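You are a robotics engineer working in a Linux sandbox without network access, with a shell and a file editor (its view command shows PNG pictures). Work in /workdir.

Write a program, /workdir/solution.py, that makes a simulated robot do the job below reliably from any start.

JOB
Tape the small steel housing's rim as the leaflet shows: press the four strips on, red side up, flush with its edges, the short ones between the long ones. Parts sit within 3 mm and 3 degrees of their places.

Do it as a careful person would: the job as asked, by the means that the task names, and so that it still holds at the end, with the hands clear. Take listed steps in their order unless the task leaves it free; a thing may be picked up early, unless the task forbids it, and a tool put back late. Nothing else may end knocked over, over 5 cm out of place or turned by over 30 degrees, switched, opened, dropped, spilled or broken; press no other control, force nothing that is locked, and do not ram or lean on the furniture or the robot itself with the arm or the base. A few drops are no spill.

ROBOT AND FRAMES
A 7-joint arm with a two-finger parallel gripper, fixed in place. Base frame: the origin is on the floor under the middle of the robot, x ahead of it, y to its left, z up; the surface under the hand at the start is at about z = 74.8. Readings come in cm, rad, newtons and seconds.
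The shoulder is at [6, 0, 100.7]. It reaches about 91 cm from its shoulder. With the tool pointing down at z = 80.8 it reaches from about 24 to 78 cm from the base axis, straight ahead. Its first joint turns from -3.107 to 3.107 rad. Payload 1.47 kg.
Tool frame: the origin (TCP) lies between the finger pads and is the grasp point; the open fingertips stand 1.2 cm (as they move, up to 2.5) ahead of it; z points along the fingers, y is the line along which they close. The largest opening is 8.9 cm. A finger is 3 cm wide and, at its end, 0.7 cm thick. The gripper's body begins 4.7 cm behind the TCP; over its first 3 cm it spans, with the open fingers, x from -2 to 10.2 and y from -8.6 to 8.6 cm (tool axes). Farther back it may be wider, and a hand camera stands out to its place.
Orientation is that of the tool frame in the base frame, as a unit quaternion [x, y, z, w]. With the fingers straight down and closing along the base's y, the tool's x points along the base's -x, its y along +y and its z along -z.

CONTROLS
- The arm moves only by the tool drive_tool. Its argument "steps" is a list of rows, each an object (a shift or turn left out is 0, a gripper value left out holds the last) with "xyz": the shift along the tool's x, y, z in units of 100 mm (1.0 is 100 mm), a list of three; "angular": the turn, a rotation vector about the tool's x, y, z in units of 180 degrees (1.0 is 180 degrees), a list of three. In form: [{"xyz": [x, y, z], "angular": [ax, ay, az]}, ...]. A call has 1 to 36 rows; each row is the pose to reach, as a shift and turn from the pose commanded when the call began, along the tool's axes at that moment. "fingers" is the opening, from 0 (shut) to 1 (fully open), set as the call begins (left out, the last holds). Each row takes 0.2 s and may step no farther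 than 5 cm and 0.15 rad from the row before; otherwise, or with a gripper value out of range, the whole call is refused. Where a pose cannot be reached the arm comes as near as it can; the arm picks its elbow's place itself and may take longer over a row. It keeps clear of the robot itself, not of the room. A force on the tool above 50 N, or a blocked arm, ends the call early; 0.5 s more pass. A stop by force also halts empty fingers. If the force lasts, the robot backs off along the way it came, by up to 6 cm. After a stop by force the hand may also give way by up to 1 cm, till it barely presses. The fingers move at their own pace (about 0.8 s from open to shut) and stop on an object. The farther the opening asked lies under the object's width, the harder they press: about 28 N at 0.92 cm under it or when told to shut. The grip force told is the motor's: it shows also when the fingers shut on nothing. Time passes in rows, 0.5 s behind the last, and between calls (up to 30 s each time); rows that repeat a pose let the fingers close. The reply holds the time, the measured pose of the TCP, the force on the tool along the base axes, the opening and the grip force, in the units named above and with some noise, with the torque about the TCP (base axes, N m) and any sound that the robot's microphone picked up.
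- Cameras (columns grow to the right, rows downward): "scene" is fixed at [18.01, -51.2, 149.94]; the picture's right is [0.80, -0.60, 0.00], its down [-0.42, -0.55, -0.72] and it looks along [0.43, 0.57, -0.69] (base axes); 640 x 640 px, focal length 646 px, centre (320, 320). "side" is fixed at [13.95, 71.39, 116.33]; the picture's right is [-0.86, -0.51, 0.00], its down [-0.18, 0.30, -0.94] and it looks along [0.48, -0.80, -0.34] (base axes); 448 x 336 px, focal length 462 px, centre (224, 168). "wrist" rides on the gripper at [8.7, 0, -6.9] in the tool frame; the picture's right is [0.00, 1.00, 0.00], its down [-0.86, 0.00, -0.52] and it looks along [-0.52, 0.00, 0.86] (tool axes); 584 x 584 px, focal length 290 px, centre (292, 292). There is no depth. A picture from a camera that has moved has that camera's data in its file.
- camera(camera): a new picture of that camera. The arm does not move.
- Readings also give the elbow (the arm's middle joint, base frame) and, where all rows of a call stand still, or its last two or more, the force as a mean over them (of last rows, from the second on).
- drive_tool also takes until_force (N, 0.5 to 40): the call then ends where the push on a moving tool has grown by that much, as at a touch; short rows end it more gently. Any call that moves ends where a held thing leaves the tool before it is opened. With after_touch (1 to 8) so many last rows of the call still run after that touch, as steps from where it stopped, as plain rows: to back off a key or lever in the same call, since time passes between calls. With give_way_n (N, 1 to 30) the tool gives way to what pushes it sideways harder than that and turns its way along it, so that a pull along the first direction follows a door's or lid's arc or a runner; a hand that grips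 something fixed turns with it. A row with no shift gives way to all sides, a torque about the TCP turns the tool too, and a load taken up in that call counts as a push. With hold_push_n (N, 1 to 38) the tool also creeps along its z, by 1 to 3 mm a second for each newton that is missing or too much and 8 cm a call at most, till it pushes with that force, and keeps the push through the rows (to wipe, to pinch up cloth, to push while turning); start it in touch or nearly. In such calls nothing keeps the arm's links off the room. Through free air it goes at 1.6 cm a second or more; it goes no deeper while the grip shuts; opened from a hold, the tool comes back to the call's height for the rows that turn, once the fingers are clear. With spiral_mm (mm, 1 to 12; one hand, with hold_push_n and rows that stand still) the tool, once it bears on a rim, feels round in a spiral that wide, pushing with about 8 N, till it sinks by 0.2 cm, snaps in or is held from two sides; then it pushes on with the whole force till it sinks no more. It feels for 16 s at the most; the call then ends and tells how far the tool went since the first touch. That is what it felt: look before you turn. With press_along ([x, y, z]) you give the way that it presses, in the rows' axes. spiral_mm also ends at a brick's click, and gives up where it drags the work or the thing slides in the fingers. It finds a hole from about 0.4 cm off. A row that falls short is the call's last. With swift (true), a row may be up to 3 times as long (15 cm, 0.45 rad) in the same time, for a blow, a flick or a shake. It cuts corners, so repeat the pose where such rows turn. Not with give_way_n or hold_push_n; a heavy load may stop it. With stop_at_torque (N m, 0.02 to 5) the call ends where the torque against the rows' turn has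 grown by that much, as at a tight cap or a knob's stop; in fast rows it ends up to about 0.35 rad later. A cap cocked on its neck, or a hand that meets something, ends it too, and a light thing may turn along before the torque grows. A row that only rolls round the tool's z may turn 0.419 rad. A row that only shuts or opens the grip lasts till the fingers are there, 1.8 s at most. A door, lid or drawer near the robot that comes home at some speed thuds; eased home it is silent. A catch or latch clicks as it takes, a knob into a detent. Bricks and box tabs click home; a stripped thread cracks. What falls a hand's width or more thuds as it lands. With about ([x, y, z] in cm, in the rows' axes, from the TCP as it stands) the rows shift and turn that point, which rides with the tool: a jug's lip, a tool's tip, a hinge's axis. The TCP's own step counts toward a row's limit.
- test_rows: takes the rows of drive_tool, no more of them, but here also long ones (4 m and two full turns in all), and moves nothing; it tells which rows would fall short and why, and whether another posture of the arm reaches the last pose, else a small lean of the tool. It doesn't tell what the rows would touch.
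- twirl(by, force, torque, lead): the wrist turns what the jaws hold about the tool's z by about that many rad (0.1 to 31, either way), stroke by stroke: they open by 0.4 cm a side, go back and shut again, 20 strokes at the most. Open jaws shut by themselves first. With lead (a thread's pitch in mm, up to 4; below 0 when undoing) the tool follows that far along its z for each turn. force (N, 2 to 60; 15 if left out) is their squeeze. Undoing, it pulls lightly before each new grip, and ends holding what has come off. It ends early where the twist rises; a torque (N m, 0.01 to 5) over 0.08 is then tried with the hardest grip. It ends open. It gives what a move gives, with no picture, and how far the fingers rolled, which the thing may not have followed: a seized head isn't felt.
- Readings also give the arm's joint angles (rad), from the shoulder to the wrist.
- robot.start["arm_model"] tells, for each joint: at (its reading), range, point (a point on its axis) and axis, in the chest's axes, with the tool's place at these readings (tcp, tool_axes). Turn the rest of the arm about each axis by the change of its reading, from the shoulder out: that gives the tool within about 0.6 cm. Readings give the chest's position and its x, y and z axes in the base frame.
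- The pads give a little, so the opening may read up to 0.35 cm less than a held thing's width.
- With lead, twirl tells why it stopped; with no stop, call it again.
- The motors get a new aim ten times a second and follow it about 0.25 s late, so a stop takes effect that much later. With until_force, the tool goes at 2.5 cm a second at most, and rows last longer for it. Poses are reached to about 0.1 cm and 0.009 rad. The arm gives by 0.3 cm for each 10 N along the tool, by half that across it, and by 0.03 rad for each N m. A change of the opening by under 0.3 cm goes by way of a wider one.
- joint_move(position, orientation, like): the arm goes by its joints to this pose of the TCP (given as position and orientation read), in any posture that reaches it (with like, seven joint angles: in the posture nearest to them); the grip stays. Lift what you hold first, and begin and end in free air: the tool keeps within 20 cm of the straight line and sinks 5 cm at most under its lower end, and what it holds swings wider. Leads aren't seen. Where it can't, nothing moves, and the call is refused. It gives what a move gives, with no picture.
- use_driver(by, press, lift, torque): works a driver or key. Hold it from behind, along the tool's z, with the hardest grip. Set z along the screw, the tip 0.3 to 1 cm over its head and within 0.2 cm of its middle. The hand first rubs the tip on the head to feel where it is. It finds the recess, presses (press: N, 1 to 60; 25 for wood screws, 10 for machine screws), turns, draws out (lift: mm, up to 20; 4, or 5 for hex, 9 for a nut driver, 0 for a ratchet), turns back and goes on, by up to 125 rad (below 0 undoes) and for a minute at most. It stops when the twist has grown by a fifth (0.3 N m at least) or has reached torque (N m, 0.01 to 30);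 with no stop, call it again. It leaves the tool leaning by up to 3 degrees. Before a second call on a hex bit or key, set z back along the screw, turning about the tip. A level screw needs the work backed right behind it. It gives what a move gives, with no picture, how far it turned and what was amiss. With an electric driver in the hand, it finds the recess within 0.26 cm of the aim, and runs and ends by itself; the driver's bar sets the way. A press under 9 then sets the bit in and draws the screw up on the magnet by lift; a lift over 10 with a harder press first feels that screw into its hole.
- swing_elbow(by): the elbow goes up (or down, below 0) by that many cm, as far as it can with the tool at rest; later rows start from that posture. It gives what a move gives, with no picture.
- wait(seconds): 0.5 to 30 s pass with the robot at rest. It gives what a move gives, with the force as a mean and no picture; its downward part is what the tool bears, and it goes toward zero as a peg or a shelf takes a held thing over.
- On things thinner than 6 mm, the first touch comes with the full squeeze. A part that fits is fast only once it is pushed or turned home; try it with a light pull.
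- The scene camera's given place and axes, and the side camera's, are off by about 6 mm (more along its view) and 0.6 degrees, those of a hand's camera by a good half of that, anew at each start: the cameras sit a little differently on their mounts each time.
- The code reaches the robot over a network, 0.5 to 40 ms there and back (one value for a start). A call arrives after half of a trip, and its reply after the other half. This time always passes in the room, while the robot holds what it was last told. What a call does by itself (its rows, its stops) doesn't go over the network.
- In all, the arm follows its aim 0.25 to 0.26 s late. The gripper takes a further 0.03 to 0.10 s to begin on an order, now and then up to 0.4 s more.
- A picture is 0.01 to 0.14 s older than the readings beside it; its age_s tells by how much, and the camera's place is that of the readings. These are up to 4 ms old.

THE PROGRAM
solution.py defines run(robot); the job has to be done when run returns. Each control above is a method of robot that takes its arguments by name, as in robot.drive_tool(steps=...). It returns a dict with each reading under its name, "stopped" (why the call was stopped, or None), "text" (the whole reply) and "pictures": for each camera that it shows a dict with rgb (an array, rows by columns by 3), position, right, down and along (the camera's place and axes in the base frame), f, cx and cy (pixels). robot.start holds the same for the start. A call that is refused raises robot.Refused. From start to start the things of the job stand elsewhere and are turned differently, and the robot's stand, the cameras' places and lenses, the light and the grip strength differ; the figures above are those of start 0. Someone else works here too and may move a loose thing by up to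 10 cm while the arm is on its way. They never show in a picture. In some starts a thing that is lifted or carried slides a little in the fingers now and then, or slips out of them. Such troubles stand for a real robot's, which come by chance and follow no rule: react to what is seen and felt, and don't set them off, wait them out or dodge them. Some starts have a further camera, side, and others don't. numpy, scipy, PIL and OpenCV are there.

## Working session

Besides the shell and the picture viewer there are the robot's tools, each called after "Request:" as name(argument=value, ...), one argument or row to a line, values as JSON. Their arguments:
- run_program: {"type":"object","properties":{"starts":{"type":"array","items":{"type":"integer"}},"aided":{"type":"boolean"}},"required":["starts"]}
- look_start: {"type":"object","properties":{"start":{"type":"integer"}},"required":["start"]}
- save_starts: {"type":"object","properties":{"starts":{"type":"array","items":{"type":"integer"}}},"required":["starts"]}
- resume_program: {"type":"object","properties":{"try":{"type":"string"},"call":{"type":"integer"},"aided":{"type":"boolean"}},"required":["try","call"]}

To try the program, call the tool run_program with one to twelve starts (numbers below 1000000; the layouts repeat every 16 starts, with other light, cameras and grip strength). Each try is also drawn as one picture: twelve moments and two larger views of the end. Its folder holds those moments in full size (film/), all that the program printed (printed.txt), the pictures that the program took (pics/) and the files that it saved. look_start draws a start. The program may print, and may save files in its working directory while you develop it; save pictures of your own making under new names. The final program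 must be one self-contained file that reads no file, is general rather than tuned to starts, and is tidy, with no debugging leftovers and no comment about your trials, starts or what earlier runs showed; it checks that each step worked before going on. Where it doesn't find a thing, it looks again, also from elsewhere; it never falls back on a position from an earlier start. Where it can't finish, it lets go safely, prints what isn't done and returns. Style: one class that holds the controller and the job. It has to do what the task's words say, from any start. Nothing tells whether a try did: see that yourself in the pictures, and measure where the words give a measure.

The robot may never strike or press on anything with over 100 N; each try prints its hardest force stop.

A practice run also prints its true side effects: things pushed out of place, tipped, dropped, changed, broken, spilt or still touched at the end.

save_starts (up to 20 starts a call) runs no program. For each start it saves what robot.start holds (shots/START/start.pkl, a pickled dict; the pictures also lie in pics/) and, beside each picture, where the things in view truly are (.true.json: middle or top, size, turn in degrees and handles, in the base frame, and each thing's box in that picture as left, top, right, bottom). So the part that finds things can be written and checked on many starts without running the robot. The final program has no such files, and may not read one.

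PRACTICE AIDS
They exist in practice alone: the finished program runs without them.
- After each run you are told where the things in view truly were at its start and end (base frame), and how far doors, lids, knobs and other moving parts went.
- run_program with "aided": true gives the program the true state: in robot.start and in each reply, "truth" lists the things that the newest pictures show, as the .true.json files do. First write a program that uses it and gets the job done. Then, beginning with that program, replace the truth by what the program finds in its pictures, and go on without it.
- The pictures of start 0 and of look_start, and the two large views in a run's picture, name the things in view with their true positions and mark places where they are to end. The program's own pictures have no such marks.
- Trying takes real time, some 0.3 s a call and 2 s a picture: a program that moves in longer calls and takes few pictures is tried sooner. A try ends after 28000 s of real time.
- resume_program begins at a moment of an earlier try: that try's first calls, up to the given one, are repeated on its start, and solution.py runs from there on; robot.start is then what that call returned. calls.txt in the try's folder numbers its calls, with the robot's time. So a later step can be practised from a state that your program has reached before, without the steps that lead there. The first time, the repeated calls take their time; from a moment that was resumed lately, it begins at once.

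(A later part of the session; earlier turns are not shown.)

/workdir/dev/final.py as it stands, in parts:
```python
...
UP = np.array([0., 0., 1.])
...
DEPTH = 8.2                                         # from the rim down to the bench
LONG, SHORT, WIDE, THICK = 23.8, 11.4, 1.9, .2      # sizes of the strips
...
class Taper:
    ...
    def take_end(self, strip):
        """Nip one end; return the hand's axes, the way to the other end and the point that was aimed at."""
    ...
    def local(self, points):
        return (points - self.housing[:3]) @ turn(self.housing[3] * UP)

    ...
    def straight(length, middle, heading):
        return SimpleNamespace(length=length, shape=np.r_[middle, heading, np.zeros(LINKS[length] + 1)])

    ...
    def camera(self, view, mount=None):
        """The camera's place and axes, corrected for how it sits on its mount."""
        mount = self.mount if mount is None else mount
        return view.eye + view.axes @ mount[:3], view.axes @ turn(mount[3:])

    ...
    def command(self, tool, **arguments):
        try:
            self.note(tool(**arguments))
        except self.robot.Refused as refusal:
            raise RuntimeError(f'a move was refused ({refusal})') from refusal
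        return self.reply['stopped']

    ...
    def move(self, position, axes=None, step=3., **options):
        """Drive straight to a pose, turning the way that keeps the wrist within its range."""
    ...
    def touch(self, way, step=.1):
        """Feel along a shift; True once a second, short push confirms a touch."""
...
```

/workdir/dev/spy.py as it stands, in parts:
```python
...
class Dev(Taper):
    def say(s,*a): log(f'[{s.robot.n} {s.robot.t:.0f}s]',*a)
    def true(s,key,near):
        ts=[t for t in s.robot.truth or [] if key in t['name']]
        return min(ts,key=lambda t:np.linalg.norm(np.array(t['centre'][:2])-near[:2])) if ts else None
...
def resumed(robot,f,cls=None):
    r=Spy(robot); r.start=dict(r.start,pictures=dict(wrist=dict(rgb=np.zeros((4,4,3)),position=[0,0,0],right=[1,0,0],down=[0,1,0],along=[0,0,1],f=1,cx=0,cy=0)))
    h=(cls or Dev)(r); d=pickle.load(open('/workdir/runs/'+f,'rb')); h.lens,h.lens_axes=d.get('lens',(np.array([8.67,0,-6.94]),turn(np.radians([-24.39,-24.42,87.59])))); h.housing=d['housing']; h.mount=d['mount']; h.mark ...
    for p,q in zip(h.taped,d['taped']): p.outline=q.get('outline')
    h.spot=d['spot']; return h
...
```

Request:
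run_program(
  starts=[102,106,107,109],
  aided=true,
)

```text
start 102: the program ran to its end; ended at 990 s after 517 calls; force stops 0; side effects: none; picture: runs/078_start102/film.png
truly, at the start (base frame, cm): long foam tape strip middle [58.9, 20.1, 77.7], turned -90.0 degrees; long foam tape strip middle [64.9, 18.5, 77.7], turned -90.0 degrees; short foam tape strip middle [58.8, -32.5, 78.1], turned -91.0 degrees; short foam tape strip middle [64.8, -32.9, 78.1], turned -88.0 degrees; small steel housing middle [57.3, -9.7, 78.7], turned -90.0 degrees
truly, at the end (base frame, cm): long foam tape strip middle [39.6, 1.6, 74.2], turned -89.0 degrees; long foam tape strip middle [64.9, 18.5, 77.7], turned -90.0 degrees; short foam tape strip middle [58.8, -32.5, 78.1], turned -91.0 degrees; short foam tape strip middle [64.8, -32.9, 78.1], turned -88.0 degrees; small steel housing middle [57.3, -9.7, 78.7], turned -90.0 degrees; taping leaflet middle [84.1, 0.9, 87.3], turned -84.0 degrees

start 106: the program ran to its end; ended at 886 s after 481 calls; force stops 0; side effects: none; picture: runs/078_start106/film.png
truly, at the start (base frame, cm): long foam tape strip middle [63.9, 30.1, 77.7], turned -90.0 degrees; long foam tape strip middle [69.9, 28.5, 77.7], turned -90.0 degrees; short foam tape strip middle [63.8, -22.5, 78.1], turned -91.0 degrees; short foam tape strip middle [69.8, -22.9, 78.1], turned -88.0 degrees; small steel housing middle [62.3, 0.3, 78.7], turned -90.0 degrees
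truly, at the end (base frame, cm): long foam tape strip middle [44.2, 5.9, 74.2], turned -89.0 degrees; long foam tape strip middle [69.9, 28.5, 77.7], turned -90.0 degrees; short foam tape strip middle [63.8, -22.5, 78.1], turned -91.0 degrees; short foam tape strip middle [69.8, -22.9, 78.1], turned -88.0 degrees; small steel housing middle [62.3, 0.3, 78.7], turned -90.0 degrees

start 107: the program ran to its end; ended at 888 s after 471 calls; force stops 0; side effects: none; picture: runs/078_start107/film.png
truly, at the start (base frame, cm): long foam tape strip middle [58.9, 30.1, 77.7], turned -90.0 degrees; long foam tape strip middle [64.9, 28.5, 77.7], turned -90.0 degrees; short foam tape strip middle [58.8, -22.5, 78.1], turned -91.0 degrees; short foam tape strip middle [64.8, -22.9, 78.1], turned -88.0 degrees; small steel housing middle [57.3, 0.3, 78.7], turned -90.0 degrees
truly, at the end (base frame, cm): long foam tape strip middle [39.4, 11.5, 74.1], turned -91.0 degrees; long foam tape strip middle [64.9, 28.5, 77.7], turned -90.0 degrees; short foam tape strip middle [58.8, -22.5, 78.1], turned -91.0 degrees; short foam tape strip middle [64.8, -22.9, 78.1], turned -88.0 degrees; small steel housing middle [57.3, 0.3, 78.7], turned -90.0 degrees; taping leaflet middle [84.3, -0.8, 87.3], turned -97.0 degrees

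start 109: the program ran to its end; ended at 966 s after 510 calls; force stops 0; side effects: none; picture: runs/078_start109/film.png
truly, at the start (base frame, cm): long foam tape strip middle [58.9, 30.1, 77.7], turned -90.0 degrees; long foam tape strip middle [64.9, 28.5, 77.7], turned -90.0 degrees; short foam tape strip middle [58.8, -22.5, 78.1], turned -91.0 degrees; short foam tape strip middle [64.8, -22.9, 78.1], turned -88.0 degrees; small steel housing middle [57.3, 0.3, 78.7], turned -90.0 degrees
truly, at the end (base frame, cm): long foam tape strip middle [38.5, 6.2, 74.1], turned -91.0 degrees; long foam tape strip middle [64.9, 28.5, 77.7], turned -90.0 degrees; short foam tape strip middle [58.8, -22.5, 78.1], turned -91.0 degrees; short foam tape strip middle [64.8, -22.9, 78.1], turned -88.0 degrees; small steel housing middle [57.3, 0.3, 78.7], turned -90.0 degrees
```

```bash
cd /workdir; for r in runs/078*; do echo == $r; tail -n +5 $r/log.txt | grep "RESULT\| F " | cut -c1-110; done
```

```text
== runs/078_start102
[79 149s]     F 1.3 0.6 0.2 0.2 0.2 0.4 0.3 0.1 0.3 0.3 0.2 0.4 0.0 0.3 0.2 0.2
[86 158s] RESULT flat 0 0.6 6.0 full -7.53 1.86 0.3 75.9 74.4 shift 0.7 0.5
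[119 227s]     F 0.4 0.1 0.1 0.3 0.2 0.3 0.3 0.2 0.3 0.6 0.3 0.2 0.1 0.3 0.2 0.4
[126 236s] RESULT flat -0.2 0.3 6.0 full -7.63 1.8 0.4 76.1 74.4 shift 0.9 0.5
[159 305s]     F 0.7 0.9 0.2 0.1 0.2 0.2 0.2 0.1 0.2 0.5 0.2 0.0 0.3 0.2 0.1 0.2
[166 314s] RESULT flat 0 0.12 6.0 full -7.99 1.83 0.0 76.4 74.2 shift 0.6 0.0
[199 383s]     F 0.8 0.5 0.3 0.1 0.1 0.5 0.2 0.3 0.1 0.4 0.2 0.3 0.1 0.1 0.3 0.1
[206 392s] RESULT flat 0 0.3 6.0 full -7.84 1.83 0.4 76.4 75.1 shift 0.6 0.1
[240 461s]     F 0.9 0.3 0.3 0.3 0.1 0.2 0.4 0.1 0.1 0.3 0.2 0.2 0.4 0.1 0.2 0.2
[247 470s] RESULT flat 0 0.12 6.0 full -8.01 1.77 1.4 75.4 74.3 shift 1.1 0.9
[280 539s]     F 0.9 0.5 0.3 0.2 0.3 0.4 0.1 0.1 0.1 0.1 0.2 0.4 0.1 0.2 0.4 0.2
[287 548s] RESULT noarch -0.2 0.3 6.0 full -7.71 1.82 0.6 75.2 74.5 shift 1.2 1.1
[320 618s]     F 1.5 0.1 0.3 0.3 0.2 0.1 0.2 0.2 0.4 0.3 0.2 0.2 0.4 0.1 0.1 0.3
[327 626s] RESULT flat 0 0.3 6.0 full -7.87 1.84 0.2 76.3 74.4 shift 0.6 0.1
[361 696s]     F 2.6 0.4 0.2 0.2 0.4 0.1 0.1 0.1 0.2 0.2 0.2 0.1 0.3 0.2 0.3 0.3
[368 705s] RESULT flat 0 0.6 6.0 full -7.58 1.84 0.4 76.4 74.4 shift 0.6 0.1
[401 774s]     F 0.8 0.1 0.0 0.2 0.0 0.2 0.2 0.2 0.3 0.1 0.3 0.2 0.2 0.1 0.2 0.1
[408 783s] RESULT flat -0.2 0.3 6.0 full -7.65 1.81 0.2 76.4 74.4 shift 0.8 0.2
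[441 852s]     F 1.4 0.4 1.3 0.4 0.1 0.2 0.1 0.1 0.4 0.3 0.4 0.3 0.1 0.2 0.1 0.3
[448 860s] RESULT noarch 0 0.12 6.0 full -7.99 1.82 -0.3 74.5 74.2 shift 1.1 1.1
[474 908s]     F 0.6 1.1 3.2 4.5 4.6 5.2 5.3 7.3
[474 908s] RESULT ERR slipped
[510 981s]     F 1.2 0.2 0.7 0.1 0.3 0.2 0.2 0.1 0.2 0.3 0.3 0.4 0.3 0.1 0.5 0.1
[517 990s] RESULT flat 0 0.6 6.0 full -7.55 1.76 -0.4 76.5 74.4 shift 0.6 0.0
== runs/078_start106
[81 150s]     F 1.2 0.3 0.1 0.3 0.2 0.2 0.2 0.1 0.1 0.4 0.2 0.2 0.1 0.3 0.0 0.4
[88 158s] RESULT flat -0.2 0.3 6.0 full -7.61 1.86 -0.5 75.3 74.3 shift 1.2 1.2
[121 227s]     F 1.5 0.7 0.1 0.2 0.1 0.2 0.3 0.3 0.3 0.4 0.1 0.0 0.1 0.1 0.1 0.0
[128 235s] RESULT flat 0 0.3 6.0 full -7.84 1.84 0.5 76.3 74.5 shift 0.5 0.0
[162 305s]     F 0.3 0.5 0.2 0.2 0.1 0.1 0.2 0.3 0.2 0.2 0.4 0.1 0.2 0.2 0.2 0.4
[169 314s] RESULT flat 0 0.6 6.0 full -7.6 1.86 0.5 76.3 74.6 shift 0.8 0.4
[202 382s]     F 0.6 0.3 0.2 0.1 0.1 0.2 0.2 0.1 0.1 0.3 0.1 0.3 0.1 0.2 0.2 0.1
[209 390s] RESULT OK   0 0.12 6.0 full -8.04 1.83 0.1 76.1 76.1 shift 0.8 0.7
[226 413s] RESULT OK   0 0.3 6.0 part -7.95 1.89 0.1 76.1 75.7 shift 0.0 -0.1
[244 437s] RESULT flat -0.2 0.3 6.0 part -7.66 1.86 0.2 75.9 74.6 shift 0.0 -0.3
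[277 506s]     F 1.6 0.2 0.2 0.2 0.1 0.3 0.1 0.4 0.2 0.1 0.1 0.4 0.2 0.1 0.1 0.4
[284 514s] RESULT noarch 0 0.6 6.0 full -7.57 1.81 0.0 74.8 74.2 shift 1.1 1.1
[318 584s]     F 2.1 0.6 0.2 0.1 0.1 0.3 0.2 0.1 0.1 0.3 0.2 0.2 0.1 0.2 0.2 0.3
[325 593s] RESULT noarch 0 0.12 6.0 full -8.02 1.82 -0.1 74.9 75.0 shift 1.0 1.0
[359 663s]     F 2.7 0.5 0.1 0.2 0.1 0.3 0.1 0.1 0.2 0.1 0.3 0.2 0.1 0.1 0.4 0.1
[366 672s] RESULT noarch -0.2 0.3 6.0 full -7.73 1.71 0.2 75.2 74.2 shift 1.0 1.0
[393 723s]     F 2.4 2.9 3.4 3.1 3.4 3.5 5.6 8.3
[393 723s] RESULT ERR slipped
[432 797s]     F 3.1 0.8 0.2 0.2 0.3 0.1 0.3 0.2 0.1 0.1 0.2 0.1 0.2 0.1 0.0 0.2
[439 806s] RESULT flat 0 0.12 6.0 full -8.09 1.84 1.4 76.3 74.2 shift 0.6 0.0
[474 877s]     F 1.8 0.4 0.1 0.2 0.3 0.1 0.2 0.2 0.3 0.3 0.2 0.2 0.4 0.4 0.0 0.1
[481 886s] RESULT flat 0 0.3 6.0 full -7.87 1.83 -0.6 76.3 74.4 shift 0.5 0.0
== runs/078_start107
[78 149s]     F 2.4 0.8 0.4 0.1 0.2 0.1 0.4 0.3 0.1 0.2 0.3 0.2 0.3 0.3 0.3 0.2
[85 157s] RESULT OK   0 0.3 6.0 full -7.96 1.85 0.2 76.1 75.3 shift 0.5 0.1
[102 180s] RESULT flat -0.2 0.3 6.0 part -7.71 1.88 -0.2 75.6 74.9 shift 0.0 -0.1
[136 251s]     F 1.2 0.9 0.1 0.3 0.2 0.1 0.4 0.2 0.2 0.0 0.3 0.2 0.1 0.1 0.3 0.2
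[143 260s] RESULT flat 0 0.12 6.0 full -8.06 1.88 -0.4 75.3 75.2 shift 1.1 1.1
[160 284s] RESULT noarch 0 0.6 6.0 part -7.59 1.87 0.6 75.2 74.6 shift 0.0 -0.1
[193 353s]     F 1.2 0.1 0.3 0.2 0.3 0.1 0.2 0.0 0.2 0.2 0.1 0.2 0.1 0.1 0.2 0.1
[200 362s] RESULT flat 0 0.6 6.0 full -7.61 1.86 0.1 76.4 74.6 shift 0.6 0.0
[226 412s]     F 0.9 0.7 1.7 3.8 4.6 3.6 5.2 8.4
[226 412s] RESULT ERR slipped
[262 485s]     F 0.9 0.4 0.3 0.3 0.2 0.3 0.2 0.1 0.3 0.3 0.2 0.1 0.4 0.7 0.2 0.5
[269 493s] RESULT flat 0 0.3 6.0 full -7.83 1.83 -0.2 76.3 74.4 shift 0.6 0.0
[303 564s]     F 0.4 0.3 0.1 0.3 0.1 0.0 0.1 0.3 0.3 0.5 0.0 0.2 0.3 0.2 0.3 0.0
[310 573s] RESULT flat -0.2 0.3 6.0 full -7.62 1.82 0.3 76.4 74.2 shift 0.7 0.1
[343 643s]     F 1.6 0.8 0.4 0.2 0.1 0.1 0.1 0.2 0.1 0.2 0.3 0.1 0.5 0.2 0.2 0.1
[350 652s] RESULT noarch -0.2 0.3 6.0 full -7.69 1.83 0.5 75.2 74.2 shift 1.2 1.2
[384 722s]     F 2.0 0.4 0.2 0.2 0.2 0.1 0.3 0.2 0.3 0.3 0.2 0.2 0.1 0.2 0.3 0.4
[391 731s] RESULT flat 0 0.3 6.0 full -7.85 1.9 -0.4 76.3 74.4 shift 0.6 0.1
[424 800s]     F 1.3 1.4 3.2 2.0 0.3 0.3 0.3 0.4 0.1 0.2 0.3 0.4 0.1 0.1 0.2 0.2
[431 809s] RESULT flat 0 0.6 6.0 full -7.6 1.81 0.1 76.4 74.4 shift 0.5 0.0
[464 879s]     F 0.9 0.4 0.3 0.2 0.4 0.1 0.2 0.2 0.1 0.2 0.2 0.3 0.3 0.2 0.2 0.2
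[471 888s] RESULT noarch 0 0.12 6.0 full -7.93 1.89 -0.5 75.0 74.2 shift 1.2 1.1
== runs/078_start109
[74 131s]     F 1.8 2.2 1.8 2.6 4.2 3.9 4.6 7.6 12.2
[74 131s] RESULT ERR slipped
[105 185s]     F 3.2 0.5 2.0 4.3 2.7 2.8 4.7 6.5
[105 185s] RESULT ERR slipped
[142 259s]     F 2.3 0.9 0.3 0.2 0.3 0.2 0.2 0.2 0.1 0.2 0.3 0.3 0.1 0.2 0.3 0.2
[149 268s] RESULT noarch 0 0.12 6.0 full -8.02 1.86 0.6 75.2 75.0 shift 1.0 1.0
[184 340s]     F 1.9 2.0 0.3 0.3 0.4 0.3 0.5 0.2 0.2 0.2 0.2 0.1 0.0 0.0 0.1 0.5
[191 350s] RESULT flat 0 0.6 6.0 full -7.48 1.84 1.1 76.6 74.2 shift 0.6 0.1
[225 420s]     F 1.3 0.4 0.2 0.3 0.5 0.1 0.2 0.2 0.1 0.2 0.2 0.1 0.6 0.1 0.2 0.3
[232 429s] RESULT noarch 0 0.12 6.0 full -8.04 1.83 0.2 74.5 74.4 shift 1.1 1.1
[259 481s]     F 1.2 0.8 1.6 3.6 4.7 6.1 7.7 10.0
[259 481s] RESULT ERR slipped
[296 554s]     F 1.9 0.1 0.2 0.2 0.4 0.1 0.1 0.1 0.2 0.2 0.3 0.6 0.2 0.2 0.1 0.3
[303 563s] RESULT noarch -0.2 0.3 6.0 full -7.74 1.84 0.3 75.1 74.2 shift 1.2 1.2
[337 635s]     F 2.3 0.2 0.2 0.2 0.2 0.3 0.3 0.1 0.2 0.2 0.2 0.2 0.2 0.2 0.3 0.2
[344 644s] RESULT flat 0 0.6 6.0 full -7.66 1.85 -0.2 76.5 74.3 shift 0.5 -0.2
[378 716s]     F 1.7 0.3 0.2 0.4 0.4 0.1 0.1 0.3 0.4 0.2 0.1 0.2 0.1 0.2 0.1 0.3
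[385 724s] RESULT noarch 0 0.12 6.0 full -8.07 1.82 0.3 74.7 74.7 shift 1.3 1.3
[420 797s]     F 0.1 0.5 0.3 0.2 0.2 0.3 0.2 0.2 0.2 0.2 0.3 0.2 0.4 0.3 0.2 0.1
[427 806s] RESULT noarch -0.2 0.3 6.0 full -7.74 1.86 0.4 75.1 74.2 shift 1.4 1.4
[462 877s]     F 0.7 0.1 0.3 0.5 0.1 0.2 0.4 0.2 0.1 0.2 0.2 0.2 0.3 0.1 0.2 0.2
[469 886s] RESULT flat 0 0.3 6.0 full -7.93 1.86 0.2 76.3 74.4 shift 0.5 -0.1
[503 956s]     F 2.6 0.7 0.1 0.2 0.2 0.1 0.1 0.2 0.1 0.3 0.4 0.2 0.3 0.1 0.2 0.1
[510 966s] RESULT noarch 0 0.6 6.0 full -7.49 1.87 -0.1 74.9 74.2 shift 1.1 1.1
```

```bash
cd /workdir; cat > dev/x11.py <<'E'

LIMIT=1500
class W(Dev):
    def now(s):
        s.robot.camera(camera='scene'); return s.true('long',s.spot)
    def probe(s,tag):
        F=[]
        for k in range(6):
            s.command(s.robot.drive_tool,steps=[{'xyz':(s.axes.T@(.008*UP)).tolist()}]*4)
            F.append(s.reply['mean force'][2])
        s.say('PROBE',tag,np.round(F,1),s.local(s.corner(s.position,s.axes))[2].round(2),s.reply['width'])
        s.move(s.position+.5*UP,step=.1)
def run(robot):
    s=resumed(robot,'072_start102/s_053.pkl',W)
    t=s.now(); strip=s.straight(LONG,np.r_[t['centre'][:2],74.17],np.radians(t['yaw'])); strip.face=UP; s.floor=.05-DEPTH
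    axes, forward, corner = s.take_end(strip)
    p0=s.position
    s.probe('virgin')
    for wait,push in [(0,0),(3,0),(15,0),(2,5),(2,15),(15,0),(0,0),(2,15),(3,0),(2,5)]:
        s.move(p0+.3*UP,axes,step=.2); s.touch(-.8*UP)
        if push:
            s.command(s.robot.drive_tool,steps=[{}]*int(5*wait),hold_push_n=push)
            for _ in range(8):
                if s.reply.get('mean force',s.reply['force'])[2]<2.5: break
                s.command(s.robot.drive_tool,steps=[{'xyz':(s.axes.T@(.008*UP)).tolist()}]*4)
        elif wait: s.command(s.robot.wait,seconds=wait)
        s.probe((wait,push))
E
(cat dev/final.py dev/spy.py dev/x11.py) > solution.py
```

```text
(no output)
```

Request:
resume_program(
  try="072_start102",
  call=53,
  aided=true,
)

```text
start 102: the program ran to its end; ended at 308 s after 134 calls; force stops 0; side effects: rim long is still touched; picture: runs/079_start102/film.png
truly, at the start (base frame, cm): long foam tape strip middle [58.9, 20.1, 77.7], turned -90.0 degrees; long foam tape strip middle [64.9, 18.5, 77.7], turned -90.0 degrees; short foam tape strip middle [58.8, -32.5, 78.1], turned -91.0 degrees; short foam tape strip middle [64.8, -32.9, 78.1], turned -88.0 degrees; small steel housing middle [57.3, -9.7, 78.7], turned -90.0 degrees
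truly, at the end (base frame, cm): long foam tape strip middle [39.3, 0.2, 74.7], turned -91.0 degrees; long foam tape strip middle [64.9, 18.5, 77.7], turned -90.0 degrees; short foam tape strip middle [58.8, -32.5, 78.1], turned -91.0 degrees; short foam tape strip middle [64.8, -32.9, 78.1], turned -88.0 degrees; small steel housing middle [57.3, -9.7, 78.7], turned -90.0 degrees
```

```bash
cd /workdir; cut -c1-170 runs/079_start102/log.txt
```

```text
[6 94s]   nip True 1.9 [-19.37 -17.9   -8.16] [1.0, 0.5, 0.8]
[12 102s] PROBE virgin [-1.  -1.  -1.1 -1.2 -1.  -0.2] -7.63 1.9
[22 116s] PROBE (0, 0) [-1.2 -0.2 -1.4 -1.  -1.5  0. ] -7.73 1.9
[33 134s] PROBE (3, 0) [-1.   0.  -1.2 -1.1 -0.9 -1.3] -7.64 1.9
[44 163s] PROBE (15, 0) [-0.2 -0.3 -0.2  0.3  0.1  0.1] -7.64 1.9
[56 181s] PROBE (2, 5) [ 1.2 -0.5 -1.3 -0.7  0.  -0.1] -7.7 1.9
[72 204s] PROBE (2, 15) [ 0.7 -0.7 -0.9 -0.9 -1.7 -1. ] -7.75 1.9
[83 233s] PROBE (15, 0) [-1.2 -0.9 -0.8 -0.8 -1.6 -0.4] -7.69 1.9
[93 247s] PROBE (0, 0) [ 0.  -0.2 -0.1 -0.4 -0.1  0. ] -7.63 1.9
[109 270s] PROBE (2, 15) [ 2.7  0.1 -1.2 -0.8 -1.1 -1.1] -7.81 1.9
[120 287s] PROBE (3, 0) [-0.3 -0.1  0.1  0.  -0.1 -0.1] -7.56 1.9
[133 306s] PROBE (2, 5) [-1.2 -1.  -1.  -1.1 -1.1 -1.1] -7.63 1.9
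```

```bash
cd /workdir; ls dev; wc -l dev/final.py; sed -n 1,420p dev/final.py
```

```text
core.py
core_v1.py
core_v2.py
core_v3.py
e1.py
e10.py
e11.py
e12.py
e13.py
e14.py
e15.py
e16.py
e17.py
e2.py
e20.py
e21.py
e22.py
e23.py
e24.py
e25.py
e26.py
e27.py
e28.py
e29.py
e3.py
e30.py
e31.py
e32.py
e33.py
e4.py
e5.py
e6.py
e7.py
e8.py
e9.py
final.py
final_v1.py
geo.py
lib.py
mk.sh
mont.py
qs.py
rep.py
showf.py
skip.py
spy.py
sum.py
t_cal.py
t_cal2.py
t_cal3.py
t_cal4.py
t_dbg.py
t_fall.py
t_find.py
t_fit.py
t_off.py
t_res.py
t_res2.py
t_seg.py
t_spot.py
t_strip.py
t_trk.py
x1.py
x10.py
x11.py
x2.py
x3.py
x4.py
x5.py
x6.py
x7.py
x8.py
x9.py
1154 dev/final.py
"""Tape the rim of the small steel housing: the two long foam strips, then the two short ones between them.

The hand camera finds the housing and the strips. Each strip is taken by its edges, laid on the rim, measured, and
pressed on from end to end once it lies flush. A strip that falls or lies askew is peeled up and laid again.
Lengths are in cm, angles in rad, forces in N. A heading is an angle about the vertical.
"""
from types import SimpleNamespace

import cv2
import numpy as np
from scipy.ndimage import map_coordinates
from scipy.optimize import least_squares
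from scipy.spatial.transform import Rotation

UP = np.array([0., 0., 1.])

# The work. The housing's frame is centred on its rim, with x along it and y away from the robot.
TABLE = 74.8                                        # rough height of the work surface
HALF, RIM = np.array([12., 8.]), 2.                 # half the housing's length and width; the width of its rim
DEPTH = 8.2                                         # from the rim down to the bench
LONG, SHORT, WIDE, THICK = 23.8, 11.4, 1.9, .2      # sizes of the strips
LINKS = {LONG: 7, SHORT: 5}                         # straight pieces that describe a bent strip
PLACES = (('near long strip', LONG, (0., -7.), 0.), ('far long strip', LONG, (0., 7.), 0.),
          ('left short strip', SHORT, (-11., 0.), np.pi / 2), ('right short strip', SHORT, (11., 0.), np.pi / 2))
FLUSH, FLAT = .27, .25                              # how far a strip may lie beside and above its place
ATTEMPTS = 16                                       # for each strip

# The robot. HAND and TIPS are points on the outside of the gripper, in the tool frame.
SHOULDER = np.array([6., 0., 100.7])
TIP, PAD, SPAN = 2.5, 1.5, 8.9                      # fingertips ahead of the TCP; half a finger's width; full opening
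HAND = np.array([(x, y, z) for xs, ys, zs in (
    ((-1.6, 0, 1.6), (-3.4, 3.4), (0, -2)), ((-1.8, 1.8), (-5, -3, 3, 5), (-2.5, -4.7)),
    ((-2.5, 0, 2.5), (-6.5, -3, 0, 3, 6.5), (-5.2, -8)), ((-5.5, 0, 5.5), (-6, 0, 6), (-10, -16, -22, -28)),
    ((5, 8, 10.4), (-2.8, 0, 2.8), (-4.7, -9))) for x in xs for y in ys for z in zs], float)
TIPS = np.array([(x, y, TIP) for x in (-PAD, 0, PAD) for y in (-2.3, -1, 1, 2.3)])

# Handling.
OPEN, SHUT, TIGHT = 3., 1.45, 1.2                   # openings to go round a strip, to grip it and to nip its end
DEEP = 1.4                                          # how far up the fingers a strip is gripped
STUB, SLACK = .8, 1.1                               # from a nip to the first bend; the shift that leaves an arch
LEAN, TILT = np.radians([15, 80])                   # of the hand, to nip an end and to turn a strip over
PRESS = 20.


def turn(vector):
    """The rotation matrix of a rotation vector."""
    return Rotation.from_rotvec(vector).as_matrix()


def upright(heading, pitch=0.):
    """Tool axes with the fingers down and x along the heading, then pitched about the line on which they close."""
    x = np.array([np.cos(heading), np.sin(heading), 0.])
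    return np.column_stack([x, np.cross(x, UP), -UP]) @ turn([0., pitch, 0.])


def wrap(angle):
    return (angle + np.pi) % (2 * np.pi) - np.pi


class Taper:
    """The controller and the job. A RuntimeError is trouble worth another attempt; a LookupError is a dead end."""

    def __init__(self, robot):
        self.robot = robot
        self.position = None
        self.note(robot.start)
        wrist = self.view(robot.start['pictures']['wrist'])
        self.lens, self.lens_axes = self.axes.T @ (wrist.eye - self.position), self.axes.T @ wrist.axes
        self.mount = np.zeros(6)                    # shift and turn of the hand camera from its stated place
        self.housing = None                         # x, y, z and heading of the rim
        self.floor = .8 - DEPTH                     # what the strip at hand lies over, from the rim
        self.carrying = False
        self.places = [SimpleNamespace(name=name, length=length, spot=spot, angle=angle, outline=None)
                       for name, length, spot, angle in PLACES]
        self.taped = []
        self.blocked, self.nipped = [], []          # points where grips were blocked and where ends were nipped
        self.hints = {LONG: [], SHORT: []}          # where to look first
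        self.racked = {LONG: [], SHORT: []}         # the strips as they were first seen

    # ---- The job

    def run(self):
        left = list(self.places)
        try:
            self.fingers(OPEN)
            self.find_housing()
            for place in self.places:
                try:
                    self.tape(place)
                    left.remove(place)
                except LookupError as trouble:
                    print(f'{place.name}: {trouble}')
                    self.let_go()
            self.rise(15)
        except (RuntimeError, LookupError) as trouble:
            print(f'stopped: {trouble}')
            self.retire()
        print('not done: ' + ', '.join(place.name for place in left) if left else 'all four strips are on')

    def tape(self, place):
        """Lay a strip on its place, and press it until it lies flat."""
        self.lay(place)
        try:
            for _ in range(3):
                try:
                    self.press(place)
                    if self.inspect(place)[1] < FLAT:
                        return
                    print(f'{place.name}: it does not lie flat; pressing again')
                except RuntimeError as trouble:
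                    print(f'{place.name}: {trouble}; pressing again')
                    self.let_go()
            raise LookupError('it could not be pressed on')
        finally:
            self.taped.append(place)

    def lay(self, place):
        """Fetch a strip from wherever it lies, until one lies flush on the place."""
        hints = self.hints[place.length]
        for _ in range(ATTEMPTS):
            try:
                hold = self.pick(self.find_strip(place.length))
                if hold is None:
                    continue
                self.carry(hold, place)
                hints[-1] = place.centre, place.heading, 12 + .8 * place.length
                if self.inspect(place)[0] < FLUSH:
                    hints.pop()
                    return
                print(f'{place.name}: it is not flush with the rim; laying it again')
            except RuntimeError as trouble:
                print(f'{place.name}: {trouble}; trying again')
                if self.carrying:
                    back = (self.before - self.position)[:2]
                    spot = self.position[:2] + back * min(1, 6 / (np.linalg.norm(back) + .01))
                    hints.append((np.r_[spot, self.housing[2] - 6], self.heading(self.axes), 34.))
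                self.let_go()
        raise LookupError('too many attempts failed')

    def inspect(self, place):
        """How far the strip lies beside its place, and how far it stands up from the rim."""
        views = self.look(place.centre, self.facing(place.heading), 8 + .85 * place.length, (-.2, .2))
        for view in views:
            self.mark_red(view)
        if not self.track_housing(views, place):
            print('the housing is not where it was; looking for it again')
            self.find_housing(self.housing[2])
            return np.inf, np.inf
        strip = self.fit_strip(views, self.straight(place.length, place.centre + THICK * UP, place.heading),
                               (.6, .4, .25, .15))
        if strip.match < .7:
            return np.inf, np.inf
        points, tangents, outward = self.strip_outline(strip)
        place.outline = np.array([points - self.housing[:3], tangents, outward]) @ turn(self.housing[3] * UP)
        nodes = (self.chain(strip)[0] - place.centre) @ turn(place.heading * UP)
        return np.hypot(abs(nodes[:, 1]).max(), (nodes[0, 0] + nodes[-1, 0]) / 2), nodes[:, 2].max() - THICK

    def press(self, place):
        """Press the strip on with the fingertips, piece by piece from its middle to either end."""
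        axes = upright(self.facing(place.heading))
        count = LINKS[place.length]
        runs = (np.arange(count) - (count - 1) / 2) * place.length / count
        spots = [place.centre + run * axes[:, 0] + (TIP + THICK) * UP
                 for run in np.r_[runs[count // 2:], runs[count // 2 - 1::-1]]]
        self.fingers(.5)
        self.approach(spots[0] + 1.5 * UP, axes)
        for spot in spots:
            self.travel(spot + 1.3 * UP, axes)
            self.move(spot + .1 * UP, axes, step=.4)
            for _ in range(4):
                self.command(self.robot.drive_tool, steps=[{}] * 4, hold_push_n=PRESS, give_way_n=2.)
                if self.reply['force'][2] > .8 * PRESS:
                    break
            else:
                raise RuntimeError('the fingers did not come to bear on the strip')
            self.travel(self.position + 1.6 * UP)
        self.fingers(OPEN)

    def let_go(self):
        """Set down whatever is still held, and open the fingers."""
        if self.carrying and self.holding():
            self.move(np.r_[self.position[:2], self.housing[2] - DEPTH], step=.4, until_force=4.)
        self.release()

    def retire(self):
        """Let go and lift the hand off the work."""
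        try:
            self.let_go()
            self.move(self.position + max(0, TABLE + 25 - self.position[2]) * UP, step=1., until_force=10.)
        except RuntimeError as trouble:
            print(f'the hand could not be lifted clear: {trouble}')

    # ---- Picking a strip up

    def pick(self, strip):
        """Take the strip and return how it is held, or only bring it into a better lie and return None."""
        arcs, spine = self.spine(strip)
        self.floor = -DEPTH + (.8 if self.local(spine)[:, 2].min() > .6 - DEPTH else .05)
        if strip.face[2] < .4:
            return self.topple(strip) if strip.face[2] > -.4 else self.turn_over(strip)
        for _ in range(4):
            grip = self.plan_grip(strip)
            if grip is None:
                return self.peel(strip)
            hover = grip.position + (grip.depth + 1.5) * grip.up
            self.approach(hover, grip.axes, grip.up)
            self.touch(grip.position - grip.spare * grip.up - self.position, step=.15)
            if self.grip_depth(spine, self.position, self.axes) > max(.55, grip.depth - .35):
                break
            self.blocked.append(grip.point)
            self.travel(hover, step=1.)
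        else:
            return self.peel(strip)
        if not self.shut(SHUT):
            raise RuntimeError('the fingers did not catch the strip')
        self.carrying = True
        local = (spine - self.position) @ self.axes
        inside = np.flatnonzero((abs(local[:, 0]) < PAD) & (local[:, 2] < TIP) & (local[:, 2] > -1.5))
        sign = np.sign(local[inside[-1], 0] - local[inside[0], 0])
        inside = inside[::int(sign)]
        if not self.among(strip, self.racked[strip.length], .3):
            self.draw(self.position + np.arange(0, .35 * strip.length, .1)[:, None] * UP)
        return SimpleNamespace(points=local[inside] * [1, 0, 1], arcs=sign * arcs[inside], length=strip.length,
                               droop=.55)

    def plan_grip(self, strip):
        """The best grip across the strip's edges where there is room under it, or None."""
        arcs, spine = self.spine(strip)
        roll = strip.shape[4] * (abs(strip.shape[4]) > .15)
        plane = turn(strip.shape[3] * UP) @ turn([roll, 0, 0])
        bearing = np.arctan2(strip.shape[1], strip.shape[0])
        best = np.inf, None
        for flip in (0., np.pi):
            for pitch in np.radians([0, -10, 10, -20, 20, -30, 30]):
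                axes = plane @ upright(flip, pitch)
                if abs(self.heading(axes) - bearing) > 2.5:
                    continue
                for arc, point in zip(arcs[10:-10:5], spine[10:-10:5]):
                    position = point - TIP * axes[:, 2] - (DEEP - PAD * abs(np.sin(pitch))) * plane[:, 2]
                    lift = max(0, -self.clearance(position, axes, TIPS))
                    position = position + lift * plane[:, 2]
                    depth = self.grip_depth(spine, position, axes)
                    cost = (4 * max(0, DEEP - .15 - depth) + 2.5 * abs(arc) / strip.length + abs(pitch)
                            + .03 * self.swing(axes) + self.tries(point, self.blocked, 1.2))
                    if (depth > .55 and cost < best[0] and self.reaches(position + 5 * UP, axes)
                            and self.clearance(position, axes) > .3):
                        best = cost, SimpleNamespace(position=position, axes=axes, up=plane[:, 2], depth=depth,
                                                     point=point, spare=min(.9, lift))
        return best[1]

    @staticmethod
    def grip_depth(spine, position, axes):
        """How far up the pads the strip reaches."""
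        local = (spine - position) @ axes
        depths = np.sort(TIP - local[(abs(local[:, 0]) < PAD) & (local[:, 2] > -1.5), 2])
        return depths[-8] if len(depths) >= 12 else 0.

    @staticmethod
    def tries(point, others, distance):
        return sum(np.linalg.norm(point - other) < distance for other in others)

    def peel(self, strip):
        """Peel a flat strip up by one end. A short one stays in the hand; a long one is left arched for a grip."""
        axes, forward, corner = self.take_end(strip)
        start, nip = (self.position, self.axes), self.corner(self.position, self.axes)
        steps = self.arch_steps(strip.length)
        run, height, _ = steps[0]
        shares = np.linspace(0, 1, int(height / .05))[:, None]
        self.draw(self.position + shares * (height * UP + run * np.sin(np.pi / 2 * shares) * forward))
        if strip.length == SHORT:
            along, runs = upright(self.heading(axes))[:, 0], np.array([-.3, .3])
            arc = (nip - corner - (SHORT / 2 - SHORT / LINKS[SHORT] + STUB) * forward) @ along
            points = self.corner(np.zeros(3), axes) + THICK * UP + runs[:, None] * along
            return SimpleNamespace(points=points @ axes, arcs=arc + runs, length=SHORT, droop=0.)
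        self.follow([self.bent(start, nip + STUB * forward, forward, *(before + (after - before) * k / count))
                     for before, after, count in zip(steps, steps[1:], (6, 3, 6)) for k in range(1, count + 1)])
        self.touch(-.6 * UP)
        return self.release()

    @staticmethod
    def arch_steps(length):
        """Run, height and tilt of the nipped end: peeled up to the middle, then set down short of where it lay."""
        free = (LINKS[length] + 1) // 2 * length / LINKS[length]
        height = .57 * free
        run = free - np.sqrt((free - .37) ** 2 - height ** 2)
        return np.array([(run, height, 0), (run + .1, .9 * height, .65), (.7 * SLACK + .3 * run, .45 * height, .6),
                         (SLACK, .25, 0)])

    @staticmethod
    def bent(pose, joint, forward, run, height, tilt):
        """The pose, tilted about the strip's first bend and shifted."""
        swing = turn(tilt * np.cross(forward, UP))
        return joint + run * forward + height * UP + swing @ (pose[0] - joint), swing @ pose[1]

    def take_end(self, strip):
        """Nip one end; return the hand's axes, the way to the other end and the point that was aimed at."""
        position, axes, forward = self.plan_nip(strip)
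        corner = self.corner(position, axes)
        self.nipped.append(corner)
        if not self.nip(position, axes):
            raise RuntimeError('the fingers did not catch the strip')
        self.carrying = True
        return axes, forward, corner

    def plan_nip(self, strip):
        """The end with the most room; an end that was nipped before counts as worse."""
        nodes, links, _ = self.chain(strip)
        flipped = strip.face[2] < 0
        steps = [(0, 0, 0)] if flipped else self.arch_steps(strip.length)[::1 if strip.length == LONG else 3]
        best = np.inf, None
        for joint, inward in ((nodes[1], links[0]), (nodes[-2], -links[-1])):
            forward = upright(strip.shape[3])[:, 0]
            forward = forward * np.sign(forward @ inward)
            for sign in (-1,) if flipped else (-1, 1):
                heading = np.arctan2(sign * forward[1], sign * forward[0])
                axes = turn(-(.05 if flipped else LEAN) * np.cross(forward, UP)) @ upright(heading)
                position = joint - STUB * inward - THICK * UP - self.corner(np.zeros(3), axes)
                poses = [self.bent((position, axes), joint, forward, *step) for step in steps]
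                room = min(self.clearance(*pose) for pose in poses)
                cost = (2 * abs(inward[2]) + max(0, 1.5 - room) + .1 * self.swing(axes)
                        + 6 * (abs(heading - np.arctan2(joint[1], joint[0])) > 2.5)
                        + 6 * (self.clearance(position, axes, TIPS) < -.5) + 3 * self.tries(joint, self.nipped, 3.))
                if cost < best[0] and room > .2 and all(self.reaches(*pose) for pose in poses):
                    best = cost, (position, axes, forward)
        if best[1] is None:
            raise LookupError('it lies where the fingers cannot get at it')
        return best[1]

    def nip(self, position, axes):
        """Shut the fingertips on a flat strip's edges. On the rim, the opening tells the strip from the steel."""
        self.approach(position + 1.2 * UP, axes)
        self.settle(position + 1.2 * UP, axes, slack=.11)
        level = self.local(self.corner(position, axes))[2]
        if abs(level) > .5:
            if not self.touch(-2.4 * UP, step=.15):
                self.move(position - .3 * UP, axes)
            return self.shut(TIGHT, give_way_n=1.)
        position = position - level * UP
        for _ in range(6):
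            self.move(position, axes, step=.1, until_force=3.)
            caught = self.shut(TIGHT, give_way_n=1.)
            if caught and self.reply['width'] < (WIDE + RIM) / 2:
                return True
            position[2] = self.position[2] + (.08 if caught else -.08)
            self.fingers(OPEN)
        return False

    def draw(self, path):
        """Lift along a path of short steps, slowly enough for the glue to let go."""
        for _ in range(len(path) // 30 + 10):
            ahead = path[abs(path[:, 2] - self.position[2]).argmin():][:37]
            if len(ahead) < 4:
                return
            self.follow([(self.position + point - ahead[0], self.axes) for point in ahead[1:]], until_force=10.)
            if not self.holding():
                raise RuntimeError('the strip slipped out of the fingers')
        raise RuntimeError('the strip does not come off')

    def topple(self, strip):
        """Roll a strip that stands on edge down under the fingertips: red side up, unless its bend is in the way."""
        axes = upright(self.facing(self.station(strip, strip.length)[1]))
        bulge = (strip.shape[:3] - self.chain(strip)[0][[0, -1]].mean(axis=0)) @ axes[:, 1]
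        way = axes[:, 1] * np.sign(bulge if abs(bulge) > .8 else -strip.face @ axes[:, 1])
        top = strip.shape[:3] + (WIDE / 2 + TIP) * UP
        if min(self.clearance(top + run * way - UP, axes) for run in (0, WIDE)) < .3 or not self.reaches(top, axes):
            raise LookupError('it stands on edge where the fingers cannot get at it')
        self.fingers(0.)
        self.approach(top + 1.2 * UP, axes)
        self.touch(-1.9 * UP)
        self.follow([(self.position + WIDE * (np.sin(angle) * way - (1 - np.cos(angle)) * UP), axes)
                     for angle in np.linspace(.1, 1.2, 16)], until_force=12.)
        return self.release()

    def turn_over(self, strip):
        """Hang a strip that lies red side down from one end, and unroll it the other way in front of the housing."""
        forward = self.take_end(strip)[1]
        free = strip.length * (1 - 1 / LINKS[strip.length]) + STUB
        self.draw(self.position + np.arange(0, .85 * free, .07)[:, None] * (UP + .35 * forward))
        heading = self.facing(self.housing[3])
        axes, way = upright(heading, TILT), -upright(heading)[:, 0]
        middle = self.world([0., -HALF[1] - 12, -DEPTH])
        foot = middle - strip.length / 2 * way - self.corner(np.zeros(3), axes)
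        self.rise(free + 1)
        self.travel(np.r_[foot[:2], self.position[2]], upright(heading), step=2.)
        self.travel(foot + (free + 2) * UP, axes, step=1.5)
        self.hints[strip.length][-1] = middle, heading, 12 + .8 * strip.length
        self.follow([(foot + (free - 4.5) * share * way + (free - (free - 5.5) * share ** 2) * UP, axes)
                     for share in np.linspace(0, 1, 24)], until_force=8.)
        return self.release()

    # ---- Laying a strip

    def carry(self, hold, place):
        """Bring the strip over its place and lower it on a curve, so that its hanging ends land where they belong."""
        position, axes, tail = self.plan_lay(hold, place)
        longer = hold.length / 2 + abs(hold.arcs.mean())
        hang = longer * np.interp(longer, (5.7, 10., 17.6), (.15, .6, .95))
        slack = min(2.6 * abs(hold.arcs.mean()), hang ** 2 / longer * .75)
        top = 1.
        if np.linalg.norm((position - self.position)[:2]) < 2.5 and self.swing(axes) < .15:
            top = np.clip((self.position[2] - position[2] - .7) / hang, .3, 1)
        else:
            self.rise(hang + 1.5)
            level = self.position[2]
            start = position + slack * tail + (hang + 1.5) * UP
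            for point, turned in self.route(start, place):
                pose = axes if turned else self.axes
                self.travel(self.within_reach(np.r_[self.world([*point, 0])[:2], level], pose), pose, step=2.)
            self.travel(self.within_reach(start, axes), axes, step=2.)
        self.follow([(self.within_reach(position + slack * share ** 2 * tail + (.7 + share * hang) * UP, axes), axes)
                     for share in np.linspace(top, 0, 6 + int(1.2 * hang))])
        self.travel(position + .25 * UP, axes)
        self.settle(position + .25 * UP, axes)
        self.release()

    def plan_lay(self, hold, place):
        """The pose at which the held strip covers its place, and the way in which its longer part points."""
        side = -np.sign(hold.arcs.mean()) or 1.
        end = -1 if side > 0 else 0
        chord = side * (hold.points[-1] - hold.points[0])
```

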